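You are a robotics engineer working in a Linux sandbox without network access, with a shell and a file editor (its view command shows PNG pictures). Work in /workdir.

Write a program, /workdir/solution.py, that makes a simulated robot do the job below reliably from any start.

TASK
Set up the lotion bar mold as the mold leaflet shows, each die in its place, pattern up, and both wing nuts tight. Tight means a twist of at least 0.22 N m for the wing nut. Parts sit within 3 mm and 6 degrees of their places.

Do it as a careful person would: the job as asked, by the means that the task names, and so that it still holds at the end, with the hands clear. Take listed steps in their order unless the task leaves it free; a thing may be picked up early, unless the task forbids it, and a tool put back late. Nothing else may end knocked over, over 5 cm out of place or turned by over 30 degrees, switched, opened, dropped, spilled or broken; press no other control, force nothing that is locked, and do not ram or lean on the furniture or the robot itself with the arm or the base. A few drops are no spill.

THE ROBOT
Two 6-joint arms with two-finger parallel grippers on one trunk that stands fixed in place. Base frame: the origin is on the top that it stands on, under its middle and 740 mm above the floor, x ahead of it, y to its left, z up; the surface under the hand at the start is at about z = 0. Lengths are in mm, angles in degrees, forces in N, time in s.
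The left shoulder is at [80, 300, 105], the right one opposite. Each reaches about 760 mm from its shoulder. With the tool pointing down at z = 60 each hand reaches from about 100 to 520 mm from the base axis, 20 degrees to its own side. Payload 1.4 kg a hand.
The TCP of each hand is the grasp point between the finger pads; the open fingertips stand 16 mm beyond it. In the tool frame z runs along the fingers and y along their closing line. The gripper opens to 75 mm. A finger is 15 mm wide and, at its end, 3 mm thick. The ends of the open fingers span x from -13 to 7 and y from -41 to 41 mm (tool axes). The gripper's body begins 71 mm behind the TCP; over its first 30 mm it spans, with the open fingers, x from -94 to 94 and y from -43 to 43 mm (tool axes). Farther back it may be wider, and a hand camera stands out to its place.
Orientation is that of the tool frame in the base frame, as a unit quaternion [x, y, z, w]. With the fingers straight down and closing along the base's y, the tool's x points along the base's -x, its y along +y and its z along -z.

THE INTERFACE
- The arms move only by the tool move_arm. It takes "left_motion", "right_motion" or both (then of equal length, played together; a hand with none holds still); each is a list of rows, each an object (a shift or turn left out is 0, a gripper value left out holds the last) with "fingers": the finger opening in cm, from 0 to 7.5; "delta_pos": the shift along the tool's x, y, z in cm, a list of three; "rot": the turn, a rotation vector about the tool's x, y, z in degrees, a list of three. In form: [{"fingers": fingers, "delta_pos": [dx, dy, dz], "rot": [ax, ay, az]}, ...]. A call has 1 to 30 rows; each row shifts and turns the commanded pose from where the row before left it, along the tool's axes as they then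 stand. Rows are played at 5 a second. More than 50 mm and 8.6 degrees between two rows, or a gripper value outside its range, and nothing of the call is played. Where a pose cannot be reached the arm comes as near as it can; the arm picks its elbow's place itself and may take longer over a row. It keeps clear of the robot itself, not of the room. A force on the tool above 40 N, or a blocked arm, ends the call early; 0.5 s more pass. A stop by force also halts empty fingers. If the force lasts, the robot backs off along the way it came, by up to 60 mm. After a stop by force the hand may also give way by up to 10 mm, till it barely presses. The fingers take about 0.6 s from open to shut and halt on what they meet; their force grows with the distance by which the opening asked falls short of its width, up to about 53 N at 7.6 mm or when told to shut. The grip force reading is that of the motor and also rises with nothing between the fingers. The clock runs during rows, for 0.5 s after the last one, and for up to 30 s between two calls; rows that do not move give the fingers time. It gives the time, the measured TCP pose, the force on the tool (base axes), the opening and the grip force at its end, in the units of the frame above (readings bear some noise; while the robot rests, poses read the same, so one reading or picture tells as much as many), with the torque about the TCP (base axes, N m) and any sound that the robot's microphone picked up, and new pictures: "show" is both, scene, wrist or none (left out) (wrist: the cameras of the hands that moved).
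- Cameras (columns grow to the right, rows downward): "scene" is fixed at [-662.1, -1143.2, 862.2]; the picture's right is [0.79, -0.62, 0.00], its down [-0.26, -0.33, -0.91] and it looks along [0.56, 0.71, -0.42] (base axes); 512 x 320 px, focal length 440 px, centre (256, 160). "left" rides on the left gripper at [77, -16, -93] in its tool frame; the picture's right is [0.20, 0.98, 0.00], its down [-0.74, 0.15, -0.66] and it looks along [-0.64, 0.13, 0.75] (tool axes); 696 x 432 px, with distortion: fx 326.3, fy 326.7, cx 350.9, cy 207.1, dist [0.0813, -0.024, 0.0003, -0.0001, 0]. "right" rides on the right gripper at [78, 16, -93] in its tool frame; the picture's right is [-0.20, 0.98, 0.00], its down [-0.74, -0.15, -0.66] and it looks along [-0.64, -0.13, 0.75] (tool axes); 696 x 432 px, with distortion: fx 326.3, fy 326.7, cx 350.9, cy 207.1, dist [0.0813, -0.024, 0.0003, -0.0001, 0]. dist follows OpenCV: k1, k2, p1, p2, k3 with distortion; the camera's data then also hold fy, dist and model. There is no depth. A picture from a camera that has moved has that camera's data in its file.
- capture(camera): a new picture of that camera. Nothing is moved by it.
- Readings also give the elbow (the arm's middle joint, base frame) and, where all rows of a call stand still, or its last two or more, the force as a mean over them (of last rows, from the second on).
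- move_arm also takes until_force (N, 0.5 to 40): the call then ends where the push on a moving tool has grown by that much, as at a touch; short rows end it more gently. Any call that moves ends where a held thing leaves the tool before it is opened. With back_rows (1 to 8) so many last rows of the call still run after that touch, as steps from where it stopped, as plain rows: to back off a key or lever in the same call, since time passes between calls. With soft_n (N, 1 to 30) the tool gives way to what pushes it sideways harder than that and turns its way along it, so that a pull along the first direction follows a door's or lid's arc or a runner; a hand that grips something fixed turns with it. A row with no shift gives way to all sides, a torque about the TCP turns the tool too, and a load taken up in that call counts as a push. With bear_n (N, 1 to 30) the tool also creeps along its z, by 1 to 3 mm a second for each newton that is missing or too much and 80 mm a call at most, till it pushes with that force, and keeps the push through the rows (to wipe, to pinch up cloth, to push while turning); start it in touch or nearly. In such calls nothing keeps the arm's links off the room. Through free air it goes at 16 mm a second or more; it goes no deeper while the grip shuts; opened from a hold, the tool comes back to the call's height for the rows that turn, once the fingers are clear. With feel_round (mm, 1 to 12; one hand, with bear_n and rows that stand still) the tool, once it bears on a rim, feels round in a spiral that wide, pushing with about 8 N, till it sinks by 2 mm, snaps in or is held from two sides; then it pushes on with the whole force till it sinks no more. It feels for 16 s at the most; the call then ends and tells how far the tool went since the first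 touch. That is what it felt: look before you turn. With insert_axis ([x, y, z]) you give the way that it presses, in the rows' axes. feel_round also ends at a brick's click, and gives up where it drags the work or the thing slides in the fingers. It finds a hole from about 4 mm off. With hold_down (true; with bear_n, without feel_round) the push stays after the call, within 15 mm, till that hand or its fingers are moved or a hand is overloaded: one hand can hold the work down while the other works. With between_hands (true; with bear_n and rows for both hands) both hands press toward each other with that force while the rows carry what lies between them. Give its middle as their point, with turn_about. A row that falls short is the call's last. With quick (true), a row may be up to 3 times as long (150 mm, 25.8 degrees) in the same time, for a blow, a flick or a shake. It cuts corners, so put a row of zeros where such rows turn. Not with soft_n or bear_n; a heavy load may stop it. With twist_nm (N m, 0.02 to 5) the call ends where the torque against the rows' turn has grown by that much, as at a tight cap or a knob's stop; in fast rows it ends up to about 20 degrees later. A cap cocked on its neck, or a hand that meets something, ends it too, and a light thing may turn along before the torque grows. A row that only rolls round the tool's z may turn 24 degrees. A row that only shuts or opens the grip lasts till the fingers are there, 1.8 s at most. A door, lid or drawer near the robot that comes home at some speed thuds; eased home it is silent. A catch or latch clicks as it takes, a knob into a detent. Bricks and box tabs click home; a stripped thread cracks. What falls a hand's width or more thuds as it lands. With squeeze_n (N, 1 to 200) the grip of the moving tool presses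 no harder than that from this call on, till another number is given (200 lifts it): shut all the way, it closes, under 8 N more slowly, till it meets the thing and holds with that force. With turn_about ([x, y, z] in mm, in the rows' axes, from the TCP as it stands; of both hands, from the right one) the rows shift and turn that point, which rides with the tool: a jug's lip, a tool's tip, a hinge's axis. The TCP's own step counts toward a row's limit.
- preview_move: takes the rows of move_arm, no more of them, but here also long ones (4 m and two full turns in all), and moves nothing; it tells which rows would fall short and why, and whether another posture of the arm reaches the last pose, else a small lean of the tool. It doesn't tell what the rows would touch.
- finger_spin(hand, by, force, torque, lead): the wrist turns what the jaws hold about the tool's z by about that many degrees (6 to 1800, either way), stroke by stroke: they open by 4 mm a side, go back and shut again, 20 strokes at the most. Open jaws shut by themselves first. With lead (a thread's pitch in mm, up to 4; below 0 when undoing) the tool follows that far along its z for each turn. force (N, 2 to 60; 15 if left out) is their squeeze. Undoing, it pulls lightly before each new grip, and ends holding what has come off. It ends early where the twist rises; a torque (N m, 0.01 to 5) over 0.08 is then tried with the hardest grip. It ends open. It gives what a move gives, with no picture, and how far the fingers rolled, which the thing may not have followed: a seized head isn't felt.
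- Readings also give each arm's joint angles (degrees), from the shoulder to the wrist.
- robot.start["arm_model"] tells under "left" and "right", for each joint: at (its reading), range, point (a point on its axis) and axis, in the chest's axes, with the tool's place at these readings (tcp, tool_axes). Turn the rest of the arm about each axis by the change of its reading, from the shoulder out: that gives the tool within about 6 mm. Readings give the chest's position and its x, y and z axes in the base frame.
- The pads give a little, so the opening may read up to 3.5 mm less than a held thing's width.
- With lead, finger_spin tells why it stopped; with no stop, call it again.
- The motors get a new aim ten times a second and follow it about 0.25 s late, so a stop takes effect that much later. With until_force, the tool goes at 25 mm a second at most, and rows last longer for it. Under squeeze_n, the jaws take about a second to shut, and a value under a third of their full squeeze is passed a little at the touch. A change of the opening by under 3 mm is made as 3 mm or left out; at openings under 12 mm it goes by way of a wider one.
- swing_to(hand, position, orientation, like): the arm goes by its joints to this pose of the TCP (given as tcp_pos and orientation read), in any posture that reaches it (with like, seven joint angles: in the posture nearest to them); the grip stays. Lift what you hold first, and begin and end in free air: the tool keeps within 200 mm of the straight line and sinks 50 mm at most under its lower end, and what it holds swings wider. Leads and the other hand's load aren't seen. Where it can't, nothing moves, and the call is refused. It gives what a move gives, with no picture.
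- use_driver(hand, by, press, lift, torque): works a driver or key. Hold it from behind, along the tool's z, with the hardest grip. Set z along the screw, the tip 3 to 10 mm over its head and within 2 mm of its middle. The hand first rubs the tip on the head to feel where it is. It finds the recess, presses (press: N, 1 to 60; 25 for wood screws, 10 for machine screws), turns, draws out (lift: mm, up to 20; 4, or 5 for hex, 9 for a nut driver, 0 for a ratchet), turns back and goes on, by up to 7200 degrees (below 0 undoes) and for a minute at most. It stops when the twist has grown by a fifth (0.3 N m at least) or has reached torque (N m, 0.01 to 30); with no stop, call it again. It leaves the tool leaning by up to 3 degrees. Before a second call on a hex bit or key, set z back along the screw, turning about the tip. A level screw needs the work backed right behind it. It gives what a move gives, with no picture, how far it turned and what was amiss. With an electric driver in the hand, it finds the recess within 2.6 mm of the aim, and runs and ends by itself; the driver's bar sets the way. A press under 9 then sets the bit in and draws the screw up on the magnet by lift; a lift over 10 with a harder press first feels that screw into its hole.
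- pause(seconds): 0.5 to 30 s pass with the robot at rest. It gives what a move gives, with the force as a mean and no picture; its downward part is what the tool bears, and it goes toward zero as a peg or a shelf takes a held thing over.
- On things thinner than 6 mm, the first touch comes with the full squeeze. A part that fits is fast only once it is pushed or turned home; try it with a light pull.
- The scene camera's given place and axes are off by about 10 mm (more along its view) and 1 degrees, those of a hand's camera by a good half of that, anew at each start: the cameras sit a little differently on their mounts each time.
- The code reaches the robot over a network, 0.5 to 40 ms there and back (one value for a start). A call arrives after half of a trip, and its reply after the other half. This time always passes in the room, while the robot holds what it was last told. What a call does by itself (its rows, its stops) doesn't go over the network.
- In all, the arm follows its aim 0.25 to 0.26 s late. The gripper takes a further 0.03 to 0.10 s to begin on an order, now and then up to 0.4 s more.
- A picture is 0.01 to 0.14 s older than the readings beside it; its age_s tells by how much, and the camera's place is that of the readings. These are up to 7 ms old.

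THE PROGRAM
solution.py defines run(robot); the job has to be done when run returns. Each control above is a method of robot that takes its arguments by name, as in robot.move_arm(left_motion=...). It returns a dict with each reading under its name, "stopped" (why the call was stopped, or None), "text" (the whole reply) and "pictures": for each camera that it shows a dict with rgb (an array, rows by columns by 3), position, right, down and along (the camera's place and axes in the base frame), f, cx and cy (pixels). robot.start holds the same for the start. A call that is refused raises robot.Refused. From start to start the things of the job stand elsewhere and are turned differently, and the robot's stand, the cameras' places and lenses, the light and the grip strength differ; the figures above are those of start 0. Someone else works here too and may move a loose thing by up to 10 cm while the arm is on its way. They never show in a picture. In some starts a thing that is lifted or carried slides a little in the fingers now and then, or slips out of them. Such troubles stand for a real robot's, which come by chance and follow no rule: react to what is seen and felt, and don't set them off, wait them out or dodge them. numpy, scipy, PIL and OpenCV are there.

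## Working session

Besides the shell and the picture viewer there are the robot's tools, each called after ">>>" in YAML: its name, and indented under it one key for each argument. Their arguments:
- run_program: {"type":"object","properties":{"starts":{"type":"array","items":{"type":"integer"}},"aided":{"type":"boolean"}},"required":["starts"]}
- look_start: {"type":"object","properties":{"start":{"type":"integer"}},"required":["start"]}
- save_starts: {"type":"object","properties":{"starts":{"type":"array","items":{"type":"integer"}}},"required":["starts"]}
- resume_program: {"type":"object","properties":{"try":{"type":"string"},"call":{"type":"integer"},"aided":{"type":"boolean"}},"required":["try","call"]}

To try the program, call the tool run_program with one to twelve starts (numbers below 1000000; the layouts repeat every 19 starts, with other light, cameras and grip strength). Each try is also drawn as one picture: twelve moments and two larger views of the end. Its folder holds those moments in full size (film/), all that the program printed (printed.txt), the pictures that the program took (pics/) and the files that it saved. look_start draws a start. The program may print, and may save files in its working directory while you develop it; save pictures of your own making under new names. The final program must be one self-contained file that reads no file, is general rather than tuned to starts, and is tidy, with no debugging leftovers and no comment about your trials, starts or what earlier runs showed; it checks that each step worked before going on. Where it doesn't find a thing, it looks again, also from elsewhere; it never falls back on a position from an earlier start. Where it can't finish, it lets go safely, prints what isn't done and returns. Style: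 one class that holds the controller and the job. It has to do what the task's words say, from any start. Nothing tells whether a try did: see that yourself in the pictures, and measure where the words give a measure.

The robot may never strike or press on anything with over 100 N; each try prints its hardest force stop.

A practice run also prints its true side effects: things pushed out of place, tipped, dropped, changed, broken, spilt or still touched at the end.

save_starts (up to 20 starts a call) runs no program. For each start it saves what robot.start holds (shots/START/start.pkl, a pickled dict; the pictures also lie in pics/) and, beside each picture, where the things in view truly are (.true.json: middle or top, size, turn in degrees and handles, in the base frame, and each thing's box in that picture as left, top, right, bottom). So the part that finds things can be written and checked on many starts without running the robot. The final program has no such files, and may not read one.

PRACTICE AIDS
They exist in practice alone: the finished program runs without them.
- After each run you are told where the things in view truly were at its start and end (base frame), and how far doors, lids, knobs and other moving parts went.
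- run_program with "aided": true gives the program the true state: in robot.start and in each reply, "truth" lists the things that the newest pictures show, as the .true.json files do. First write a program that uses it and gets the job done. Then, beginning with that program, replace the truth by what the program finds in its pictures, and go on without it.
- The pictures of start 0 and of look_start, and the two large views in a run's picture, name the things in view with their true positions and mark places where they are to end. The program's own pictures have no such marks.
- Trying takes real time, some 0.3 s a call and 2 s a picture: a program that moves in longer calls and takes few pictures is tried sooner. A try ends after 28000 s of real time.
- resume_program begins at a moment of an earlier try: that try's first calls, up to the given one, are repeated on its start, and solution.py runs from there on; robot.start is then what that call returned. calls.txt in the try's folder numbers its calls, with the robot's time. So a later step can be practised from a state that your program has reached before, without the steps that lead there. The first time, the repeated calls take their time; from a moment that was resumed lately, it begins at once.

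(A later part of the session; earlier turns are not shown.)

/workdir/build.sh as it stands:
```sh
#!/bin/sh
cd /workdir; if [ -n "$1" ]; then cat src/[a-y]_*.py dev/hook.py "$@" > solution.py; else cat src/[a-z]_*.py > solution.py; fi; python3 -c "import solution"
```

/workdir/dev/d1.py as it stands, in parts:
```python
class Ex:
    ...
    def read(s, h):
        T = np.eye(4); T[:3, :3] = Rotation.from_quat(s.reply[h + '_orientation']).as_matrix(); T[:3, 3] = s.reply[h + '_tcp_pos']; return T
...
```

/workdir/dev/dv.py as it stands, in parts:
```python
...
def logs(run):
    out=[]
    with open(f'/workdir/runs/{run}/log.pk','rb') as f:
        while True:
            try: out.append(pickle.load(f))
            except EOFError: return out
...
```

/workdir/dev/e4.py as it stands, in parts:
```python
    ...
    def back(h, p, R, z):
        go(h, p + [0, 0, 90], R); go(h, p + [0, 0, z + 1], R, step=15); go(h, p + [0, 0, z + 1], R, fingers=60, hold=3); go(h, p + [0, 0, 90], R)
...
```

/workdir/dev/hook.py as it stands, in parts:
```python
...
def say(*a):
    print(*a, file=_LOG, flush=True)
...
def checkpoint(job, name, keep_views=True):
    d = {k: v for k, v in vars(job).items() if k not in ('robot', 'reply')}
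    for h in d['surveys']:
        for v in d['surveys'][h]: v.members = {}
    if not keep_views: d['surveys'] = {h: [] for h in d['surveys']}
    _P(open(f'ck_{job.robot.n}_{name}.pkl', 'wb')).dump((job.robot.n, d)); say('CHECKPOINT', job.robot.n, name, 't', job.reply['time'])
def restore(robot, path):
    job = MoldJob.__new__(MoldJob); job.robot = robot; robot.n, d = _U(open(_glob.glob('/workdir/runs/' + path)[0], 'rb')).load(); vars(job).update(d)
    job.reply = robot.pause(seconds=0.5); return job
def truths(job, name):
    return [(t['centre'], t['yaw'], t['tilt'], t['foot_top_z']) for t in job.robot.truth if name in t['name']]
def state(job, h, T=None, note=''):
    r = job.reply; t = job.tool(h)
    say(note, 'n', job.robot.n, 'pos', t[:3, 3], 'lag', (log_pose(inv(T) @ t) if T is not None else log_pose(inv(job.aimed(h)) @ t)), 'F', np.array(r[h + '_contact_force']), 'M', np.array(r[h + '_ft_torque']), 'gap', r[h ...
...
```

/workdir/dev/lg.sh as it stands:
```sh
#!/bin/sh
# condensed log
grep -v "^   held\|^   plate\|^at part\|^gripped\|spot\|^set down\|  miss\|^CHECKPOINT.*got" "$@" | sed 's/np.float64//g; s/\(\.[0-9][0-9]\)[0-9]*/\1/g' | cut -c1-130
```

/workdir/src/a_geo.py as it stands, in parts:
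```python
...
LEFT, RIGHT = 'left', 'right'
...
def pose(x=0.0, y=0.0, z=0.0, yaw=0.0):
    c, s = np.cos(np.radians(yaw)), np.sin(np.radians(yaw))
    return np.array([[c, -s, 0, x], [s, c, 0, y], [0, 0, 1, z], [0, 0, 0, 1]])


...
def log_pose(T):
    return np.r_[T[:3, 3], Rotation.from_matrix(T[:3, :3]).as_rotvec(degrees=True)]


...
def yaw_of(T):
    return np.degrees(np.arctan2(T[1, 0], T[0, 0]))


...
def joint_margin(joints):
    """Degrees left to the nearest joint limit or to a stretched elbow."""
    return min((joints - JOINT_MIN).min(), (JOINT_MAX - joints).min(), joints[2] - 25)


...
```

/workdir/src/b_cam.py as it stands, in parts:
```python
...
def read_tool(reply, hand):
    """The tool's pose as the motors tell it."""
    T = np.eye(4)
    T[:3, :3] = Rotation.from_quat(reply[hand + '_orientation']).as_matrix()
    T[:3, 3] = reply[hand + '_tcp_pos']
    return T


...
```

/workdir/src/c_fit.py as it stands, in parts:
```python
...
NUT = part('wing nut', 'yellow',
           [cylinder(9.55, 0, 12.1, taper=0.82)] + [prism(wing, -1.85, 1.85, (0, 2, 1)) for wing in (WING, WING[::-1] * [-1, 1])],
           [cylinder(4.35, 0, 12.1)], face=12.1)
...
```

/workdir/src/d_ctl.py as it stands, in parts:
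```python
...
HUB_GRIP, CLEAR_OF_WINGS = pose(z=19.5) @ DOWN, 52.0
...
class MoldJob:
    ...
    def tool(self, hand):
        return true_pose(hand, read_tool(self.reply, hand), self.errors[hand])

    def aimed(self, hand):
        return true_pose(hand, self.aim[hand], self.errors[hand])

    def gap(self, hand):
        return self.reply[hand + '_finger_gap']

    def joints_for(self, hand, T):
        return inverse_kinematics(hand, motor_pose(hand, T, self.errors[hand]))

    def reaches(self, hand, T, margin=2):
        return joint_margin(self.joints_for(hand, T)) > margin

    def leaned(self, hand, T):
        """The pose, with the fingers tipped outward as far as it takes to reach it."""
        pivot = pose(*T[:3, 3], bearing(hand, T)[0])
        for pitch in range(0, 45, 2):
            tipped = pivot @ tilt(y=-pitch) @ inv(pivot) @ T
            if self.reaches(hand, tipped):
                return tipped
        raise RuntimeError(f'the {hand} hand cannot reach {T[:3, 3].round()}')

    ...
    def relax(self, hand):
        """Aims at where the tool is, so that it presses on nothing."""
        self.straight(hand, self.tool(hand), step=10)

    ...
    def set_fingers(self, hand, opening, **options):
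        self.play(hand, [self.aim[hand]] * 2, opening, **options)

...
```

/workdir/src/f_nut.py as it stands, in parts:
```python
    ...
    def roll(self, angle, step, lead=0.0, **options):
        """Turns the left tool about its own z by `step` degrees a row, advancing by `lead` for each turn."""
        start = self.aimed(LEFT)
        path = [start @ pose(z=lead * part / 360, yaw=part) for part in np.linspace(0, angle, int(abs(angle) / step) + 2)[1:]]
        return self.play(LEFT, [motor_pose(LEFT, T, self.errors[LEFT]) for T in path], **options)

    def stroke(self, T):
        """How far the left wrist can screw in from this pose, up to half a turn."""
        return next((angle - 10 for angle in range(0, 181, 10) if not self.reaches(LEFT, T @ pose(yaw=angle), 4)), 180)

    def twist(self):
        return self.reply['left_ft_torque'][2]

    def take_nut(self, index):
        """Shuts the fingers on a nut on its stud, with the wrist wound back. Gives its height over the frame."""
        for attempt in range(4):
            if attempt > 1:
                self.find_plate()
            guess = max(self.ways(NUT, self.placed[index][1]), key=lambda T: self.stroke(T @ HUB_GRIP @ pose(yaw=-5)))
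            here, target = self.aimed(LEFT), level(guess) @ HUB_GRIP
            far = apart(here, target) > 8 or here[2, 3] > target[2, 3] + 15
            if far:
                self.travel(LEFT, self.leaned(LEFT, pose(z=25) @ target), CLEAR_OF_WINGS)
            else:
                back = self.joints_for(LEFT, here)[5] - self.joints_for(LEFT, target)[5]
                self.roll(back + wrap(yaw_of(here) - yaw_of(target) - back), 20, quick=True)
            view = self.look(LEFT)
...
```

```bash
cd /workdir; dev/lg.sh runs/027_start20/dev.txt | cut -c1-150 | awk 'NR<14 || NR>24'
```

```text
  tap (0, 0) [ 0.28 -0.12  8.15 -0.31  0.03  0.18] 1.7
  home [ 0.25 -0.17 -0.09 -1.11 -0.05 -0.08] [2.2, -2.9, 10.3]
  nut 0.9 [-109.79   -0.12   55.75] [ 0.25 -0.64] [([230.0, 110.0, 83.0], -36.0, 0, [72.0, 93.0])]
  turned 130 130.1 [-0.04, -0.04, -0.04] [-0.8, 1.9, 0.2] 16.8  
  nut 0.83 [-110.11   -0.     55.92] [0.17 0.12] [([230.0, 110.0, 83.0], -166.0, 0, [72.0, 93.0])]
  turned 180 179.2 [-0.03, 0.04, 0.05] [2.4, -2.1, -0.2] 16.8  
  nut 0.86 [-110.09    0.09   55.49] [-0.44  0.25] [([230.0, 110.0, 82.0], 16.0, 0, [71.0, 92.0])]
  turned 180 179.5 [-0.02, 0.2, 0.08] [3.3, -2.0, 1.3] 16.8  
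  nut 0.9 [-109.84   -0.12   54.43] [-1.06  0.59] [([230.0, 110.0, 81.0], -163.0, 0, [71.0, 92.0])]
  turned 180 179.4 [-0.12, 0.07, 0.07] [0.6, -0.2, 1.5] 16.8  
  nut 0.85 [-110.14    0.03   54.4 ] [-0.03  0.13] [([230.0, 110.0, 81.0], 18.0, 0, [70.0, 91.0])]
  turned 180 179.1 [-0.17, 0.0, 0.1] [2.5, -0.7, 0.2] 16.8  
  nut 0.86 [-110.02   -0.04   53.55] [-0.84  0.97] [([230.0, 110.0, 80.0], -161.0, 0, [70.0, 91.0])]
  nut 0.69 [-110.5     0.01   50.14] [-0.48  0.95] [([230.0, 110.0, 76.0], -155.0, 0, [66.0, 87.0])]
  turned 180 179.6 [0.31, 0.16, 0.1] [2.8, -3.5, 0.3] 16.8  
  nut 0.76 [-110.63    0.07   49.87] [-0.28 -0.35] [([230.0, 110.0, 76.0], 25.0, 0, [65.0, 86.0])]
  turned 180 178.8 [-0.17, 0.0, 0.16] [2.5, -1.2, -0.7] 16.8  
  nut 0.73 [-110.34   -0.12   48.87] [-1.    1.36] [([230.0, 110.0, 75.0], -152.0, 0, [65.0, 86.0])]
CHECKPOINT 638 down t 814.2
  tap (0, 0) [ 0.41  0.84  9.81  0.43 -0.21 -0.14] 0.9
  home [-0.81  0.43  1.17  0.82 -0.51 -0.76] [3.8, 0.2, 7.5]
  nut 0.78 [110.76   0.46  55.07] [-0.42 -2.45] [([355.0, 290.0, 84.0], -37.0, 2, [73.0, 95.0]), ([230.0, 110.0, 75.0], -152.0, 0,
  turned 80 79.5 [0.04, 0.04, 0.03] [2.9, -0.4, 0.7] 16.8  
  nut 0.82 [109.46  -0.43  57.13] [2.05 1.05] [([355.0, 290.0, 84.0], -116.0, 2, [73.0, 95.0]), ([230.0, 110.0, 75.0], -152.0, 0, 
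  turned 180 179.8 [0.02, 0.03, 0.05] [2.4, -1.2, 3.8] 16.8  
  nut 0.85 [109.53  -0.48  57.19] [0.06 1.67] [([356.0, 291.0, 84.0], 66.0, 1, [73.0, 94.0]), ([230.0, 110.0, 75.0], -152.0, 0, [6
  turned 180 179.6 [-0.05, -0.03, 0.09] [2.6, -0.9, 3.8] 16.8  
  nut 0.78 [109.11  -0.42  57.7 ] [0.52 0.  ] [([355.0, 290.0, 84.0], -114.0, 2, [72.0, 95.0]), ([230.0, 110.0, 75.0], -152.0, 0, 
  turned 180 179.6 [-0.04, -0.02, 0.05] [3.2, -0.8, 0.3] 16.8  
  nut 0.81 [109.53  -0.43  57.13] [-0.57  0.47] [([356.0, 291.0, 84.0], 66.0, 1, [73.0, 94.0]), ([230.0, 110.0, 75.0], -152.0, 0, 
  turned 180 179.5 [-0.04, 0.01, 0.05] [2.2, 0.1, 2.5] 16.8  
  nut 0.88 [109.77  -0.43  56.39] [-0.75 -0.41] [([356.0, 291.0, 83.0], -113.0, 0, [72.0, 93.0]), ([230.0, 110.0, 75.0], -152.0, 0
  turned 180 179.6 [-0.14, 0.11, 0.07] [3.7, 0.7, 1.8] 16.8  
  nut 0.8 [109.64  -0.39  56.04] [-0.35  0.9 ] [([356.0, 291.0, 82.0], 68.0, 0, [72.0, 93.0]), ([230.0, 110.0, 75.0], -152.0, 0, [
  turned 180 179.7 [-0.12, -0.17, 0.07] [-2.3, 1.0, 0.2] 16.8  
  nut 0.85 [109.68  -0.46  55.48] [-0.56 -0.01] [([356.0, 291.0, 82.0], -111.0, 0, [71.0, 92.0]), ([230.0, 110.0, 75.0], -152.0, 0
  turned 180 179.3 [-0.1, -0.16, 0.04] [-4.6, 1.1, 1.3] 16.8  
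  nut 0.86 [109.65  -0.56  54.84] [-0.64  1.11] [([356.0, 291.0, 81.0], 70.0, 0, [71.0, 92.0]), ([230.0, 110.0, 75.0], -151.0, 0, 
  turned 180 179.3 [-0.06, 0.36, 0.09] [6.1, 1.0, -0.7] 16.8  
  nut 0.8 [109.63  -0.42  54.3 ] [-0.53  0.4 ] [([356.0, 291.0, 81.0], -108.0, 0, [70.0, 91.0]), ([230.0, 110.0, 75.0], -151.0, 0,
  turned 180 179.3 [-0.09, -0.14, 0.15] [2.3, 0.3, 1.7] 16.8  
  nut 0.81 [109.92  -0.36  53.32] [-0.99  0.4 ] [([356.0, 291.0, 80.0], 73.0, 0, [69.0, 90.0]), ([230.0, 110.0, 75.0], -151.0, 0, 
  turned 180 178.8 [-0.06, -0.02, 0.15] [3.0, -0.8, 0.5] 16.8  
  nut 0.84 [109.71  -0.37  52.95] [-0.36  0.68] [([356.0, 291.0, 79.0], -105.0, 0, [69.0, 90.0]), ([230.0, 110.0, 75.0], -151.0, 0
  turned 180 179.4 [-0.02, 0.21, 0.1] [4.2, -1.1, 2.3] 16.8  
  nut 0.71 [109.79  -0.44  52.18] [-0.77  1.  ] [([356.0, 291.0, 79.0], 76.0, 0, [68.0, 89.0]), ([230.0, 110.0, 75.0], -150.0, 0, 
  turned 180 179.1 [-0.11, -0.03, 0.12] [3.3, 0.5, 1.9] 16.8  
  nut 0.76 [109.76  -0.53  51.83] [-0.35  1.41] [([356.0, 291.0, 78.0], -101.0, 0, [68.0, 89.0]), ([230.0, 110.0, 75.0], -150.0, 0
  turned 180 178.7 [-0.06, -0.1, 0.22] [2.7, 0.1, 0.6] 16.8  
  nut 0.77 [109.72  -0.55  51.27] [-0.56  2.73] [([356.0, 291.0, 77.0], 83.0, 0, [67.0, 88.0]), ([230.0, 110.0, 75.0], -149.0, 0, 
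  turned 180 178.8 [0.01, -0.16, 0.14] [2.4, 0.1, -0.8] 16.8  
  nut 0.68 [109.88  -0.65  50.41] [-0.86  1.9 ] [([356.0, 291.0, 77.0], -94.0, 0, [66.0, 87.0]), ([230.0, 110.0, 75.0], -149.0, 0,
  turned 180 179.3 [-0.08, 0.4, 0.2] [5.7, -0.4, 1.3] 16.8  
  nut 0.66 [110.39  -0.35  50.02] [-0.39  1.82] [([356.0, 291.0, 76.0], 88.0, 0, [66.0, 87.0]), ([230.0, 110.0, 75.0], -149.0, 0, 
  turned 180 178.3 [0.05, 0.09, 0.29] [1.2, -0.5, 0.5] 15.8  
  nut 0.69 [110.32  -0.53  49.43] [-0.59 19.63] [([356.0, 291.0, 76.0], -70.0, 0, [65.0, 86.0]), ([230.0, 110.0, 75.0], -149.0, 0,
CHECKPOINT 804 down t 1037.0
  nut 0.77 [110.33  -1.26  49.21] [-0.22  0.48] [([356.0, 291.0, 76.0], -70.0, 0, [65.0, 86.0]), ([230.0, 110.0, 75.0], -149.0, 0,
  turned 59 0.9 [0.04, -0.25, -0.1] [0.4, 0.6, 1.3] 16.8 stopped in row 3 (left hand): the torque grew by the amount asked; the co
[([293.0, 200.0, 61.0], -125.0, 0, [57.0, 65.0])] [([356.0, 291.0, 76.0], -70.0, 0, [65.0, 86.0]), ([230.0, 110.0, 75.0], -149.0, 
CHECKPOINT 809 hit t 1040.9
  turned 29 1.7 [0.05, -0.01, 0.0] [0.3, -0.6, 0.4] 16.8 stopped in row 4 (left hand): the torque grew by the amount asked; the co
[([293.0, 200.0, 61.0], -125.0, 0, [57.0, 65.0])] [([356.0, 291.0, 76.0], -71.0, 0, [65.0, 86.0]), ([230.0, 110.0, 75.0], -149.0, 
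  turned 29 0.8 [0.05, -0.09, 0.03] [0.4, -0.1, 1.3] 16.8 stopped in row 3 (left hand): the torque grew by the amount asked; the c
[([293.0, 200.0, 61.0], -125.0, 0, [57.0, 65.0])] [([356.0, 291.0, 76.0], -72.0, 0, [65.0, 86.0]), ([230.0, 110.0, 75.0], -149.0, 
  turned 29 21.6 [0.19, -0.32, 0.09] [0.2, -0.2, 1.0] 15.8 stopped in row 24 (left hand): the torque grew by the amount asked; the
[([293.0, 200.0, 61.0], -125.0, 0, [57.0, 65.0])] [([356.0, 291.0, 76.0], -75.0, 0, [65.0, 86.0]), ([230.0, 110.0, 75.0], -149.0, 
```

```bash
cd /workdir; cat > dev/x2.py <<'E'
@guarded
def run(robot):
    job = restore(robot, '027_start20/ck_804_down.pkl'); h = LEFT
    def go(a):
        job.roll(a, 1.01); r = job.reply
        n = [t for t in truths(job, 'nut')]
        say(a, 'aim', round(yaw_of(job.aimed(h)), 1), 'tool', round(yaw_of(job.tool(h)), 1), r['left_ft_torque'], r['left_contact_force'], job.gap(h), [t[1] for t in n], truths(job, 'plate')[0][:2], r['stopped'] or '', [k for k in r if 'sound' in k or 'hear' in k])
    job.take_nut(11)
    for k in range(40):
        go(2 if k < 9 else 1)
        if job.twist() > 0.55: break
    job.relax(h); job.set_fingers(h, 52); job.take_nut(11)
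    for k in range(24): go(-2 if k < 9 else -1)
    job.relax(h); job.set_fingers(h, 52); job.take_nut(11)
    for k in range(30):
        go(4 if k < 5 else 2)
        if job.twist() > 1.8: break
    say(job.reply['text'])
E
./build.sh dev/x2.py
```

```text
(no output)
```

>>> resume_program:
  try: "027_start20"
  call: 804
  aided: true

```text
start 20: the program ran to its end; ended at 1130 s after 115 calls; force stops 0; side effects: mold nut0 is still touched; picture: runs/028_start20/film.png
truly, at the start (base frame, mm): mold plate middle [293.0, 201.0, 43.0], turned 55.0 degrees; honeycomb die middle [230.0, -126.0, 12.0], turned -85.0 degrees; flower die middle [238.0, -213.0, 12.0], turned -85.0 degrees; leaf die middle [222.0, -38.0, 12.0], turned -85.0 degrees; grooved side wall middle [290.0, 531.0, 28.0], turned -86.0 degrees; grooved side wall middle [360.0, 536.0, 28.0], turned -86.0 degrees; divider middle [380.0, -13.0, 25.0], turned -85.0 degrees; divider middle [386.0, -78.0, 25.0], turned -85.0 degrees; divider middle [392.0, -144.0, 25.0], turned -85.0 degrees; divider middle [398.0, -210.0, 25.0], turned -85.0 degrees; clamp frame middle [450.0, 543.0, 19.0], turned -86.0 degrees; wing nut middle [300.0, -69.0, 16.0], turned -85.0 degrees; wing nut middle [309.0, -169.0, 16.0], turned -85.0 degrees; mold die tray middle [309.0, -118.0, 7.0], turned -85.0 degrees; mold leaflet middle [637.0, 430.0, 133.0], turned -90.0 degrees; mold wall tray middle [375.0, 537.0, 8.0], turned -86.0 degrees
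truly, at the end (base frame, mm): mold plate middle [293.0, 212.0, 43.0], turned 42.0 degrees; honeycomb die middle [251.0, 174.0, 24.0], turned -138.0 degrees; flower die middle [293.0, 211.0, 24.0], turned 42.0 degrees; leaf die middle [334.0, 249.0, 24.0], turned 42.0 degrees; grooved side wall middle [309.0, 195.0, 34.0], turned 42.0 degrees; grooved side wall middle [277.0, 229.0, 34.0], turned -138.0 degrees; divider middle [314.0, 230.0, 37.0], turned 42.0 degrees; divider middle [272.0, 193.0, 37.0], turned 42.0 degrees; divider middle [355.0, 267.0, 37.0], turned 42.0 degrees; clamp frame middle [292.0, 212.0, 61.0], turned -138.0 degrees; wing nut middle [375.0, 286.0, 76.0], turned -111.0 degrees; wing nut middle [211.0, 138.0, 75.0], turned -169.0 degrees; mold die tray middle [309.0, -119.0, 7.0], turned -85.0 degrees; mold wall tray middle [375.0, 537.0, 8.0], turned -86.0 degrees; mold leaflet middle [637.0, 430.0, 133.0], turned -90.0 degrees; stick leaflet middle [637.0, -20.0, 133.0], turned -90.0 degrees
```

```bash
cd /workdir; cat runs/028_start20/dev.txt | grep -v '^right\|^chest\|^left' | sed 's/\.0\([],]\)/\1/g; s/aim //; s/tool //' | cut -c1-130
```

```text
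   plate 1.0 0.03 [ 0.46 -0.02  0.25 -0.04 -0.12  0.02]
  nut 0.75 [111.14  -0.36  48.47] [-0.96 -5.67] [([356, 291, 76], -76, 0, [65, 86]), ([230, 111, 75], -156, 0, [65, 86])]
2 -91.0 -77.0 [-0.01, -0.17, 0.23] [-4.6, -1.6, -0.5] 16.8 [-76, -156] ([293, 201, 43], 55.0)  []
2 -93.0 -78.7 [0.04, 0.18, 0.22] [1.8, -0.5, 1] 16.8 [-77, -156] ([293, 201, 43], 55.0)  []
2 -95.0 -80.9 [-0.06, 0.04, 0.17] [-2.4, -0.9, 0.7] 16.7 [-77, -156] ([293, 201, 43], 55.0)  []
2 -97.0 -83.4 [-0.03, 0.01, 0.15] [-2.9, -0.7, 0.6] 16.7 [-78, -156] ([293, 201, 43], 55.0)  []
2 -99.0 -84.9 [-0.05, 0.05, 0.13] [-2.5, -0.2, -0.1] 16.7 [-78, -156] ([293, 201, 43], 55.0)  []
2 -101.0 -87.3 [-0.01, 0.02, 0.11] [0.1, -0.3, -0.3] 16.6 [-78, -156] ([293, 201, 43], 55.0)  []
2 -103.0 -89.6 [0.03, -0.17, 0.09] [-3.8, -0.2, 0.5] 16.6 [-78, -156] ([293, 201, 43], 55.0)  []
2 -105.0 -91.6 [-0.01, 0.04, 0.08] [-1.9, -0.1, 0] 16.3 [-78, -156] ([293, 201, 43], 55.0)  []
2 -107.0 -94.0 [-0.02, 0.08, -0.01] [1.8, 0.8, 1.1] 16.1 [-78, -156] ([293, 201, 43], 55.0)  []
1 -108.0 -94.8 [-0.07, 0.08, 0.01] [-1.6, -0.4, 0.3] 16.1 [-78, -156] ([293, 201, 43], 55.0)  []
1 -109.0 -96.0 [0.09, 0.23, -0.01] [-3.2, -1.6, 0] 16.0 [-78, -156] ([293, 201, 43], 55.0)  []
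1 -110.0 -96.8 [-0.07, 0.02, -0.02] [-1.2, -0.4, -0.3] 16.0 [-78, -156] ([293, 201, 43], 55.0)  []
1 -111.0 -97.6 [0.17, -0.31, 0.12] [-3.3, -0.7, 0.3] 15.8 [-78, -156] ([293, 201, 43], 55.0)  []
1 -112.0 -98.2 [0.21, -0.33, 0.15] [-4.8, 0.1, 0.4] 15.8 [-78, -156] ([293, 201, 43], 55.0)  []
1 -113.0 -98.9 [-0.11, 0.06, 0.15] [-2.8, 1.4, -0.3] 15.8 [-79, -156] ([293, 201, 43], 55.0)  []
1 -114.0 -99.9 [0.1, -0.32, 0.24] [-3.5, -0.6, -0.4] 15.8 [-80, -156] ([293, 201, 43], 55.0)  []
1 -115.0 -100.6 [-0.05, 0.1, 0.28] [4, -0.4, -0.2] 15.8 [-80, -156] ([293, 201, 43], 55.0)  []
1 -116.0 -101.8 [0.14, -0.35, 0.21] [-3.3, -0.9, 0] 15.8 [-81, -156] ([293, 201, 43], 55.0)  []
1 -117.0 -102.6 [-0.17, 0.07, 0.27] [-3.2, 1.5, 0.4] 15.8 [-82, -156] ([293, 201, 43], 55.0)  []
1 -118.0 -103.2 [-0.1, -0.01, 0.27] [-3.5, -2.1, 0.4] 15.8 [-83, -156] ([293, 201, 43], 55.0)  []
1 -119.0 -104.5 [0.06, 0.07, 0.29] [-2.2, -0.9, 0.9] 15.8 [-84, -156] ([293, 201, 43], 55.0)  []
1 -120.0 -105.6 [-0.14, -0.05, 0.23] [2.9, 0, -0.4] 15.8 [-85, -156] ([293, 201, 43], 55.0)  []
1 -121.0 -106.2 [-0.08, 0.13, 0.26] [-0.1, -0.6, -0.2] 15.8 [-86, -156] ([293, 201, 43], 55.0)  []
1 -122.0 -107.2 [0.02, 0.09, 0.25] [-1.1, -1.6, 0.5] 15.8 [-87, -156] ([293, 201, 43], 55.0)  []
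1 -123.0 -108.2 [0.02, 0.13, 0.29] [-2.2, -1.3, 0.6] 15.8 [-88, -156] ([293, 201, 43], 55.0)  []
1 -124.0 -109.6 [-0.14, 0.14, 0.27] [0, -0.9, 0.4] 15.8 [-89, -156] ([293, 201, 43], 55.0)  []
1 -125.0 -110.4 [0.06, -0.27, 0.29] [-4.1, -1.5, 0.6] 15.8 [-90, -156] ([293, 201, 43], 55.0)  []
1 -126.0 -111.2 [-0.06, 0.15, 0.32] [-1.3, -0.6, 0.3] 15.8 [-91, -156] ([293, 201, 43], 55.0)  []
1 -127.0 -112.5 [-0.27, 0.08, 0.24] [-2.4, -2, -1] 15.8 [-92, -156] ([294, 201, 43], 54.0)  []
1 -128.0 -113.1 [-0.33, 0.07, 0.28] [-3, -0.8, -0.3] 15.8 [-92, -156] ([294, 201, 43], 54.0)  []
1 -129.0 -114.5 [-0.12, 0.24, 0.23] [4.3, 0.3, 2] 15.8 [-94, -156] ([294, 201, 43], 54.0)  []
1 -130.0 -115.0 [-0.09, 0.05, 0.25] [0.8, 0.2, 0.3] 15.8 [-94, -156] ([294, 201, 43], 54.0)  []
1 -131.0 -116.3 [-0.09, -0.12, 0.29] [-3.6, -0.9, -0.2] 15.8 [-96, -156] ([294, 201, 43], 54.0)  []
1 -132.0 -117.3 [-0.32, 0.04, 0.24] [-2.6, -0.2, -0.8] 15.8 [-97, -156] ([294, 201, 43], 54.0)  []
1 -133.0 -118.2 [-0.17, 0.23, 0.27] [-1.5, -0.2, 0.7] 15.8 [-97, -156] ([294, 201, 43], 54.0)  []
1 -134.0 -119.3 [-0.1, 0, 0.24] [-2.8, -1.8, -0.5] 15.8 [-98, -156] ([294, 201, 43], 54.0)  []
1 -135.0 -119.7 [-0.34, 0.01, 0.41] [-1, 1.3, 0.5] 15.8 [-99, -156] ([294, 201, 43], 54.0)  []
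1 -136.0 -119.9 [-0.38, 0.04, 0.47] [1.9, 2.3, -0.2] 15.8 [-99, -157] ([294, 201, 43], 54.0)  []
1 -137.0 -120.2 [-0.22, -0.19, 0.73] [-2.7, 0.6, -0.3] 15.8 [-99, -157] ([294, 200, 43], 54.0)  []
   plate 1.0 0.02 [ 0.63  0.    0.25 -0.04 -0.12 -0.26]
  nut 0.81 [111.23  -1.76  48.56] [  0.09 -14.35] [([357, 291, 76], -90, 0, [65, 86]), ([230, 111, 75], -156, 0, [65, 86])]
-2 -101.3 -89.8 [0.02, -0.28, -0.05] [-5.3, -0.2, -0.6] 16.8 [-90, -156] ([294, 201, 43], 55.0)  []
-2 -99.3 -87.9 [-0.04, 0.16, -0.18] [2.5, 0.3, 4.1] 16.8 [-89, -156] ([294, 201, 43], 55.0)  []
-2 -97.3 -86.0 [0.04, 0.16, -0.22] [2.6, 0.8, 3.4] 16.8 [-88, -156] ([294, 201, 43], 55.0)  []
-2 -95.3 -84.0 [0.13, -0.12, -0.17] [0.2, 0.4, 2] 16.7 [-87, -156] ([294, 201, 43], 55.0)  []
-2 -93.3 -82.1 [0.09, 0.15, -0.17] [2.8, 0.5, 2.3] 16.7 [-87, -156] ([294, 201, 43], 55.0)  []
-2 -91.3 -79.7 [0.04, -0.09, -0.18] [1.2, 1.4, 3] 16.6 [-87, -156] ([294, 201, 43], 55.0)  []
-2 -89.3 -77.5 [0.02, -0.1, -0.03] [-0.2, -0.5, -0.5] 16.6 [-86, -156] ([294, 201, 43], 55.0)  []
-2 -87.3 -75.5 [0.05, 0.17, -0.12] [1.7, 0.7, 2.5] 16.4 [-86, -156] ([294, 201, 43], 55.0)  []
-2 -85.3 -73.1 [0.02, 0.09, -0.1] [2.5, 0.8, 3.2] 16.3 [-86, -156] ([294, 201, 43], 55.0)  []
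-1 -84.3 -72.0 [-0.01, 0.12, -0.04] [1.8, 1.8, 2.4] 16.2 [-86, -156] ([294, 201, 43], 55.0)  []
-1 -83.3 -71.0 [0.07, 0, -0.03] [2.6, 0.3, 3.4] 16.1 [-86, -156] ([294, 201, 43], 55.0)  []
-1 -82.3 -69.8 [0.04, -0.05, 0.05] [-3.9, 0.2, 0.1] 16.0 [-86, -156] ([294, 201, 43], 55.0)  []
-1 -81.3 -69.0 [-0.03, 0.25, -0.01] [1.8, 0.7, 2.7] 16.1 [-86, -156] ([294, 201, 43], 55.0)  []
-1 -80.3 -68.4 [0.05, 0.3, -0.05] [1, 1.2, 2] 16.0 [-86, -156] ([294, 201, 43], 55.0)  []
-1 -79.3 -67.4 [0.09, 0.44, -0.11] [2.7, 1.4, 5.5] 16.0 [-86, -156] ([294, 201, 43], 55.0)  []
-1 -78.3 -66.8 [0.01, 0.47, -0.21] [4.4, 1.4, 3.7] 16.0 [-86, -156] ([294, 201, 43], 55.0)  []
-1 -77.3 -66.1 [-0.04, 0, -0.19] [3.1, 2, 2.6] 16.0 [-85, -156] ([294, 201, 43], 55.0)  []
-1 -76.3 -64.9 [0.21, 0.24, -0.19] [2, 0.3, 4.8] 16.0 [-84, -156] ([294, 201, 43], 55.0)  []
-1 -75.3 -64.2 [0.2, 0.01, -0.18] [0.4, 0.2, 3.6] 16.0 [-83, -156] ([294, 201, 43], 55.0)  []
-1 -74.3 -62.8 [0.02, 0.28, -0.25] [2.8, 2.2, 3.6] 15.8 [-82, -156] ([294, 201, 43], 55.0)  []
-1 -73.3 -62.1 [0.15, 0.05, -0.16] [0.7, 0.7, 3.3] 15.8 [-81, -156] ([294, 201, 43], 55.0)  []
-1 -72.3 -61.2 [0.15, 0, -0.27] [1.4, 0.2, 2.1] 15.8 [-80, -156] ([294, 201, 43], 55.0)  []
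-1 -71.3 -60.8 [0.06, 0.05, -0.15] [-1.1, 0.2, 1.9] 15.8 [-80, -156] ([294, 201, 43], 55.0)  []
-1 -70.3 -60.2 [0.21, 0.21, -0.12] [1.4, -1.4, 0.3] 15.8 [-80, -156] ([294, 201, 43], 55.0)  []
   plate 1.0 0.05 [ 1.65  0.38  0.26 -0.03 -0.12 -0.39]
  nut 0.76 [111.91  -1.1   49.26] [ 0.69 10.67] [([357, 291, 76], -79, 0, [65, 86]), ([230, 111, 75], -156, 0, [65, 86])]
4 -84.8 -81.6 [-0.08, 0.18, 0.16] [-0.4, 0.4, -0.4] 16.8 [-80, -156] ([294, 201, 43], 55.0)  []
4 -88.8 -86.2 [-0.11, 0.09, 0.19] [-3.2, -0.6, 0.2] 16.7 [-81, -156] ([294, 201, 43], 55.0)  []
4 -92.8 -90.6 [-0.09, 0.1, 0.07] [-3.3, -0.8, -0.2] 16.6 [-82, -156] ([294, 201, 43], 55.0)  []
4 -96.8 -94.6 [-0.05, 0.14, 0.07] [-1.9, 0.3, 1.4] 16.4 [-82, -156] ([294, 201, 43], 55.0)  []
4 -100.8 -99.3 [-0.03, -0.04, 0.01] [-0.2, 0.1, -1] 16.0 [-82, -156] ([294, 201, 43], 55.0)  []
2 -102.8 -101.0 [-0.09, 0.13, -0.02] [-1.5, -0.4, -0.7] 15.8 [-82, -156] ([294, 201, 43], 55.0)  []
2 -104.8 -102.3 [0.13, -0.21, 0.17] [-2.1, -1.8, -0.5] 15.8 [-82, -156] ([294, 201, 43], 55.0)  []
2 -106.8 -103.6 [-0.03, 0.14, 0.23] [0.4, 0, 0.9] 15.8 [-83, -156] ([294, 201, 43], 55.0)  []
2 -108.8 -105.5 [-0.07, -0.14, 0.27] [-3.6, -0.4, 0.6] 15.8 [-85, -156] ([294, 201, 43], 55.0)  []
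2 -110.8 -107.8 [-0.29, 0.01, 0.24] [-2.5, 1.1, -0.2] 15.8 [-87, -156] ([294, 201, 43], 55.0)  []
2 -112.8 -109.1 [-0.04, 0.08, 0.28] [-2.3, -0.7, -0.5] 15.8 [-88, -156] ([294, 201, 43], 55.0)  []
2 -114.8 -111.2 [-0.03, 0.19, 0.27] [-2.7, -0.2, -0.3] 15.8 [-90, -156] ([294, 201, 43], 55.0)  []
2 -116.8 -113.1 [0.08, 0.04, 0.3] [1.6, -0.2, 0.6] 15.8 [-92, -156] ([294, 201, 43], 55.0)  []
2 -118.8 -115.0 [0.02, 0.16, 0.28] [-0.3, -0.5, 0] 15.8 [-94, -156] ([294, 201, 43], 55.0)  []
2 -120.8 -117.4 [-0.05, 0.07, 0.33] [1.2, -1.3, 0.1] 15.8 [-96, -156] ([294, 201, 43], 55.0)  []
2 -122.8 -119.3 [-0.42, -0.21, 0.33] [-4.1, 0.8, -0.6] 15.8 [-98, -156] ([294, 201, 43], 55.0)  []
2 -124.8 -120.0 [-0.19, -0.2, 0.55] [-2.5, -0.1, -0.1] 15.8 [-99, -157] ([295, 201, 43], 54.0)  []
2 -126.8 -120.8 [0.19, -0.32, 0.82] [0.6, -0.8, -0.5] 16.0 [-99, -157] ([295, 201, 43], 54.0)  []
2 -128.8 -122.3 [-0.12, -0.35, 0.88] [-4.6, -1.3, 0.9] 16.0 [-100, -158] ([295, 202, 43], 53.0)  []
2 -130.8 -123.7 [-0.21, -0.29, 1.04] [3.6, 1, 0.3] 16.1 [-101, -159] ([296, 203, 43], 52.0)  []
2 -132.8 -125.6 [-0.09, -0.37, 0.99] [-5.3, -0.1, 0.8] 16.2 [-103, -160] ([296, 204, 43], 50.0)  []
2 -134.8 -126.6 [-0.1, -0.32, 1.1] [-1.4, -0.4, 0.1] 16.2 [-103, -161] ([296, 204, 43], 50.0)  []
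2 -136.8 -128.9 [-0.11, -0.35, 1.1] [-2.1, -0.3, -0.1] 16.3 [-105, -163] ([296, 205, 43], 48.0)  []
2 -138.8 -130.6 [-0.16, -0.32, 1.21] [-2.3, -1.2, -0.4] 16.3 [-107, -164] ([295, 207, 43], 46.0)  []
2 -140.8 -132.6 [-0.08, -0.29, 1.1] [-0.1, -2.2, -0.5] 16.4 [-108, -166] ([294, 209, 43], 45.0)  []
2 -142.8 -134.3 [-0.21, -0.3, 1.1] [0.8, -0.9, -0.3] 16.7 [-109, -167] ([294, 209, 43], 44.0)  []
2 -144.8 -136.3 [-0.18, -0.3, 1.14] [3.4, -1.3, 1.7] 16.3 [-109, -167] ([294, 210, 43], 44.0)  []
2 -146.8 -138.1 [-0.28, -0.27, 1.13] [0.7, -0.5, 0.7] 16.6 [-111, -168] ([293, 211, 43], 43.0)  []
2 -148.8 -139.9 [-0.24, -0.33, 1.31] [4.6, 0.3, 2.6] 16.9 [-111, -169] ([293, 212, 43], 42.0)  []
2 -150.8 -141.8 [-0.27, -0.39, 1.28] [-2.7, 0.8, 2] 17.6 [-111, -169] ([293, 212, 43], 42.0)  []
time: 1129.5
```

```bash
cd /workdir; python3 - <<'E'
s=open('dev/hook.py').read()
s=s.replace("job.reply = robot.pause(seconds=0.5); return job","""job.reply = robot.pause(seconds=0.5)
    for h in job.aim:
        d = log_pose(inv(job.aim[h]) @ read_tool(job.reply, h))
        if norm(d[3:]) > 3 or norm(d[:3]) > 8: job.aim[h] = read_tool(job.reply, h); say('aim reset', h, d)
    return job""")
open('dev/hook.py','w').write(s)
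E
cat > dev/x2.py <<'E'
@guarded
def run(robot):
    job = restore(robot, '027_start20/ck_804_down.pkl'); h = LEFT
    def yaws():
        n = sorted([t for t in truths(job, 'nut')], key=lambda t: t[0][0]); p = truths(job, 'plate')[0][1]
        return [int(t[1] - p) for t in n], p, truths(job, 'frame')[0][3]
    def sweep(note, step, count, limit, k):
        out = []
        for _ in range(count):
            job.roll(step, 3.1); out.append(f'{job.twist():.2f}@{yaws()[0][k]}')
            if abs(job.twist()) > limit: break
        say(note, ' '.join(out), yaws())
    def let(index): job.set_fingers(h, 52); robot.pause(seconds=1); say('  open', yaws()); job.placed[index] = NUT, pose(*job.placed[index][1][:3, 3], yaws()[0][index - 10])
    job.take_nut(10); sweep('A back', -3, 40, 0.9, 0); let(10)
    job.take_nut(11); sweep('B in', 2, 60, 0.55, 1); let(11)
    job.take_nut(11); sweep('B back', -2, 40, 0.9, 1); let(11)
    job.take_nut(10); sweep('A in', 3, 60, 0.5, 0); let(10)
    job.take_nut(11); sweep('B in', 2, 60, 0.55, 1); let(11)
    job.take_nut(10); sweep('A in', 2, 60, 0.55, 0); let(10)
    job.take_nut(10); sweep('A back', -2, 25, 0.9, 0); let(10)
E
./build.sh dev/x2.py
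```

```text
(no output)
```

>>> resume_program:
  try: "027_start20"
  call: 804
  aided: true

```text
start 20: the program ran to its end; ended at 1115 s after 101 calls; force stops 0; side effects: none; picture: runs/029_start20/film.png
truly, at the start (base frame, mm): mold plate middle [293.0, 201.0, 43.0], turned 55.0 degrees; honeycomb die middle [230.0, -126.0, 12.0], turned -85.0 degrees; flower die middle [238.0, -213.0, 12.0], turned -85.0 degrees; leaf die middle [222.0, -38.0, 12.0], turned -85.0 degrees; grooved side wall middle [290.0, 531.0, 28.0], turned -86.0 degrees; grooved side wall middle [360.0, 536.0, 28.0], turned -86.0 degrees; divider middle [380.0, -13.0, 25.0], turned -85.0 degrees; divider middle [386.0, -78.0, 25.0], turned -85.0 degrees; divider middle [392.0, -144.0, 25.0], turned -85.0 degrees; divider middle [398.0, -210.0, 25.0], turned -85.0 degrees; clamp frame middle [450.0, 543.0, 19.0], turned -86.0 degrees; wing nut middle [300.0, -69.0, 16.0], turned -85.0 degrees; wing nut middle [309.0, -169.0, 16.0], turned -85.0 degrees; mold die tray middle [309.0, -118.0, 7.0], turned -85.0 degrees; mold leaflet middle [637.0, 430.0, 133.0], turned -90.0 degrees; mold wall tray middle [375.0, 537.0, 8.0], turned -86.0 degrees
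truly, at the end (base frame, mm): mold plate middle [292.0, 209.0, 43.0], turned 58.0 degrees; honeycomb die middle [261.0, 162.0, 24.0], turned -123.0 degrees; flower die middle [291.0, 209.0, 24.0], turned 57.0 degrees; leaf die middle [321.0, 256.0, 24.0], turned 57.0 degrees; grooved side wall middle [312.0, 197.0, 34.0], turned 57.0 degrees; grooved side wall middle [272.0, 221.0, 34.0], turned -123.0 degrees; divider middle [307.0, 232.0, 37.0], turned 57.0 degrees; divider middle [276.0, 185.0, 37.0], turned 58.0 degrees; divider middle [337.0, 279.0, 37.0], turned 58.0 degrees; clamp frame middle [291.0, 208.0, 61.0], turned -123.0 degrees; wing nut middle [350.0, 302.0, 76.0], turned -75.0 degrees; wing nut middle [233.0, 116.0, 75.0], turned -151.0 degrees; mold die tray middle [309.0, -119.0, 7.0], turned -85.0 degrees; mold wall tray middle [375.0, 537.0, 8.0], turned -86.0 degrees; mold leaflet middle [637.0, 430.0, 133.0], turned -90.0 degrees; stick leaflet middle [637.0, -20.0, 133.0], turned -90.0 degrees
FAILED
```

```bash
cd /workdir; cat runs/029_start20/dev.txt | grep -v '^   plate\|^  nut' | sed 's/\.0\([],]\)/\1/g; s/0\././g' | cut -c1-900
```

```text
aim reset left [ -6.63   2.19  -.81  -1.33   .7  -12.42]
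A back -.17@-211 -.23@-211 -.22@-211 -.11@-211 -.07@-211 .05@-211 -.32@-211 -.60@-211 -.87@-210 -1.03@-209 ([-209, -131], 55, [57, 66])
  open ([-209, -131], 55, [57, 65])
B in .14@-131 .16@-132 .16@-132 .20@-132 .14@-133 .11@-133 .17@-133 .10@-133 .04@-133 .01@-133 .10@-133 .38@-134 .33@-136 .27@-137 .26@-140 .21@-141 .25@-143 .32@-145 .27@-147 .28@-149 .27@-151 .25@-153 .56@-153 ([-209, -153], 55, [57, 65])
  open ([-209, -153], 55, [57, 65])
B back -.17@-153 -.17@-152 -.16@-152 -.15@-151 -.09@-151 -.11@-151 -.13@-151 -.08@-151 -.08@-151 .12@-151 -.07@-150 -.17@-150 -.24@-148 -.26@-146 -.28@-144 -.19@-142 -.24@-140 -.20@-138 -.14@-136 -.16@-135 -.18@-135 -.11@-134 -.06@-134 -.08@-134 -.09@-133 -.08@-133 -.06@-133 -.08@-133 .01@-133 -.04@-133 -.11@-133 -.01@-133 .04@-133 -.01@-132 -.01@-133 -.02@-133 .02@-133 .06@-133 -.14@-133 .04@-133 ([-209, -133], 58, [57, 65])
  open ([-209, -133], 58, [57, 65])
Traceback (most recent call last):
  File "solution.py", line 1228, in run
    try: f(Tap(robot))
         ~^^^^^^^^^^^^
  File "solution.py", line 1264, in run
    job.take_nut(10); sweep('A in', 3, 60, .5, 0); let(10)
    ~~~~~~~~~~~~^^^^
  File "solution.py", line 1136, in take_nut
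    self.travel(LEFT, self.leaned(LEFT, pose(z=25) @ target), CLEAR_OF_WINGS)
    ~~~~~~~~~~~^^^^^^^^^^^^^^^^^^^^^^^^^^^^^^^^^^^^^^^^^^^^^^^^^^^^^^^^^^^^^^
  File "solution.py", line 649, in travel
    done = here[2, 3] > height - 3 or self.straight(hand, above(here), step=25)
                                                          ~~~~~^^^^^^
  File "solution.py", line 645, in above
    return self.leaned(hand, pose(z=max(0, height - T[2, 3])) @ T)
           ~~~~~~~~~~~^^^^^^^^^^^^^^^^^^^^^^^^^^^^^^^^^^^^^^^^^^^^
  File "solution.py", line 601, in leaned
    raise RuntimeError(f'the {hand} hand cannot reach {T[:3, 3].round()}')
RuntimeError: the left hand cannot reach [354. 29. 117.]
```

```bash
cd /workdir; cat > dev/n5.py <<'E'
from rp import *
L=logs('029_start20')
for d in L[-27:]:
    if d['call']=='move_arm': print(d['n'],d['left_tcp_pos'],d['left_joint angles'],d['kw']['left_motion'][0],d['stopped'],[(k,v) for k,v in d.items() if k.startswith('left hand')])
E
python3 dev/n5.py | cut -c1-330 | awk 'NR<8 || NR>22'; sed -n 645,652p solution.py
```

```text
879 [358.7, 294.2, 83.2] [-6.5, 2.6, 0.0, 111.4, 65.5, 90.7, 108.4] {'delta_pos': [-0.007745, -8.499999999999999e-05, -0.001945], 'rot': [-0.00113, 0.00256, -1.99998]} None []
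880 [358.7, 294.1, 83.2] [-6.4, 2.4, 0.0, 111.7, 65.6, 90.7, 110.4] {'delta_pos': [-0.007679999999999999, -0.00010200000000000001, -0.002016], 'rot': [-0.00122, 0.0029, -1.99997]} None []
881 [358.7, 294.1, 83.3] [-6.3, 2.1, 0.0, 111.9, 65.7, 90.7, 112.5] {'delta_pos': [-0.007614, -0.000113, -0.002085], 'rot': [-0.00134, 0.00323, -1.99997]} None []
882 [358.7, 294.0, 83.2] [-6.1, 1.7, 0.0, 112.4, 65.6, 90.7, 115.2] {'delta_pos': [-0.007546, -0.00011999999999999999, -0.002151], 'rot': [-0.00148, 0.00355, -1.99997]} None []
883 [358.8, 294.9, 83.3] [-6.3, 1.6, 0.0, 112.5, 65.6, 90.6, 116.2] {'delta_pos': [-0.007477, -0.00011999999999999999, -0.002214], 'rot': [-0.00164, 0.00387, -1.99997]} None []
884 [358.8, 295.0, 83.3] [-6.3, 1.6, 0.0, 112.5, 65.7, 90.6, 116.5] {'delta_pos': [-0.0074069999999999995, -0.000115, -0.002275], 'rot': [-0.00184, 0.00419, -1.99997]} None []
885 [358.7, 295.3, 83.3] [-6.6, 1.6, 0.0, 112.6, 65.7, 90.1, 116.6] {'delta_pos': [-0.007338, -0.000104, -0.002331], 'rot': [-0.00205, 0.00449, -1.99997]} None []
901 [353.2, 307.1, 83.3] [-11.1, 0.9, 0.0, 113.8, 65.9, 86.4, 116.7] {'delta_pos': [-0.006663, 0.000765, -0.0025919999999999997], 'rot': [-0.00774, 0.00626, -1.99995]} None []
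902 [352.6, 308.2, 83.2] [-11.4, 0.7, 0.0, 114.1, 65.8, 86.4, 116.7] {'delta_pos': [-0.00667, 0.0008439999999999999, -0.00256], 'rot': [-0.00812, 0.00611, -1.99995]} None []
903 [352.6, 308.7, 83.1] [-11.6, 0.9, 0.0, 113.9, 66.0, 86.2, 116.7] {'delta_pos': [-0.006685000000000001, 0.0009220000000000001, -0.002522], 'rot': [-0.0085, 0.00594, -1.99995]} None []
904 [354.6, 317.3, 83.3] [-12.1, 0.6, 0.0, 114.0, 65.2, 88.0, 117.3] {'delta_pos': [0.0, 0.0, 0.0], 'rot': [0.0, 0.0, 0.0], 'fingers': 5.2} None []
            return self.leaned(hand, pose(z=max(0, height - T[2, 3])) @ T)

        for _ in range(3):
            here = self.aimed(hand)
            done = here[2, 3] > height - 3 or self.straight(hand, above(here), step=25)
            done = done and self.swing(hand, above(target), fingers=fingers)
            if done and (target[2, 3] >= height or self.straight(hand, target, step=25)):
                return
```

```bash
cd /workdir; python3 - <<'E'
s=open('src/f_nut.py').read()
s=s.replace('''    def stroke(self, T):
        """How far the left wrist can screw in from this pose, up to half a turn."""
        return next((angle - 10 for angle in range(0, 181, 10) if not self.reaches(LEFT, T @ pose(yaw=angle), 4)), 180)''','''    def stroke(self, T, sense=1):
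        """How far the left wrist can screw in (or out, for a sense of -1) from this pose, up to half a turn."""
        return next((angle - 10 for angle in range(-10, 181, 10) if not self.reaches(LEFT, T @ pose(yaw=sense * angle), 4)), 180)''')
s=s.replace("def take_nut(self, index):","def take_nut(self, index, sense=1):").replace("self.stroke(T @ HUB_GRIP @ pose(yaw=-5))","self.stroke(T @ HUB_GRIP, sense)")
open('src/f_nut.py','w').write(s)
s=open('src/d_ctl.py').read()
s=s.replace("            if self.reaches(hand, tipped):\n","            if joint_margin(self.joints_for(hand, tipped) * [1, 1, 1, 1, 1, 0]) > 2:\n")
open('src/d_ctl.py','w').write(s)
s=open('dev/x2.py').read()
s=s[:s.index("    job.take_nut(10); sweep('A back'")]+'''    def back(index, angle):
        job.take_nut(index, -1); a = min(angle, job.stroke(job.aimed(h), -1)); job.roll(-a, 8, 1.25); say('back', index, a); let(index)
    def fwd(note, index, step, limit, count=60):
        job.take_nut(index); n = min(count, int(job.stroke(job.aimed(h)) / step)); sweep(note, step, n, limit, index - 10); let(index)
    back(11, 170); back(11, 170); back(11, 170); back(10, 120)
    checkpoint(job, 'loose', False)
    for k in range(3):
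        job.take_nut(11); a = min(140, job.stroke(job.aimed(h))); job.roll(a, 8, 1.25); say('in', a, job.twist()); let(11)
    fwd('B in', 11, 3, 0.5)
    fwd('A in', 10, 3, 0.5)
    fwd('B in', 11, 2, 0.55)
    fwd('A in', 10, 2, 0.55)
    job.take_nut(10, -1); sweep('A back', -2, 25, 0.9, 0); let(10)
'''
open('dev/x2.py','w').write(s)
E
./build.sh dev/x2.py
```

```text
(no output)
```

>>> resume_program:
  try: "027_start20"
  call: 804
  aided: true

```text
start 20: the program ran to its end; ended at 1267 s after 225 calls; force stops 0; side effects: none; picture: runs/030_start20/film.png
truly, at the start (base frame, mm): mold plate middle [293.0, 201.0, 43.0], turned 55.0 degrees; honeycomb die middle [230.0, -126.0, 12.0], turned -85.0 degrees; flower die middle [238.0, -213.0, 12.0], turned -85.0 degrees; leaf die middle [222.0, -38.0, 12.0], turned -85.0 degrees; grooved side wall middle [290.0, 531.0, 28.0], turned -86.0 degrees; grooved side wall middle [360.0, 536.0, 28.0], turned -86.0 degrees; divider middle [380.0, -13.0, 25.0], turned -85.0 degrees; divider middle [386.0, -78.0, 25.0], turned -85.0 degrees; divider middle [392.0, -144.0, 25.0], turned -85.0 degrees; divider middle [398.0, -210.0, 25.0], turned -85.0 degrees; clamp frame middle [450.0, 543.0, 19.0], turned -86.0 degrees; wing nut middle [300.0, -69.0, 16.0], turned -85.0 degrees; wing nut middle [309.0, -169.0, 16.0], turned -85.0 degrees; mold die tray middle [309.0, -118.0, 7.0], turned -85.0 degrees; mold leaflet middle [637.0, 430.0, 133.0], turned -90.0 degrees; mold wall tray middle [375.0, 537.0, 8.0], turned -86.0 degrees
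truly, at the end (base frame, mm): mold plate middle [295.0, 199.0, 43.0], turned 57.0 degrees; honeycomb die middle [264.0, 153.0, 24.0], turned -123.0 degrees; flower die middle [294.0, 199.0, 24.0], turned 56.0 degrees; leaf die middle [325.0, 246.0, 24.0], turned 57.0 degrees; grooved side wall middle [314.0, 187.0, 34.0], turned 57.0 degrees; grooved side wall middle [275.0, 212.0, 34.0], turned -123.0 degrees; divider middle [310.0, 222.0, 37.0], turned 57.0 degrees; divider middle [279.0, 176.0, 37.0], turned 57.0 degrees; divider middle [341.0, 269.0, 37.0], turned 57.0 degrees; divider middle [248.0, 129.0, 37.0], turned 57.0 degrees; clamp frame middle [294.0, 199.0, 61.0], turned -123.0 degrees; wing nut middle [235.0, 107.0, 75.0], turned -44.0 degrees; mold die tray middle [309.0, -119.0, 7.0], turned -85.0 degrees; stick leaflet middle [637.0, -20.0, 133.0], turned -90.0 degrees
```

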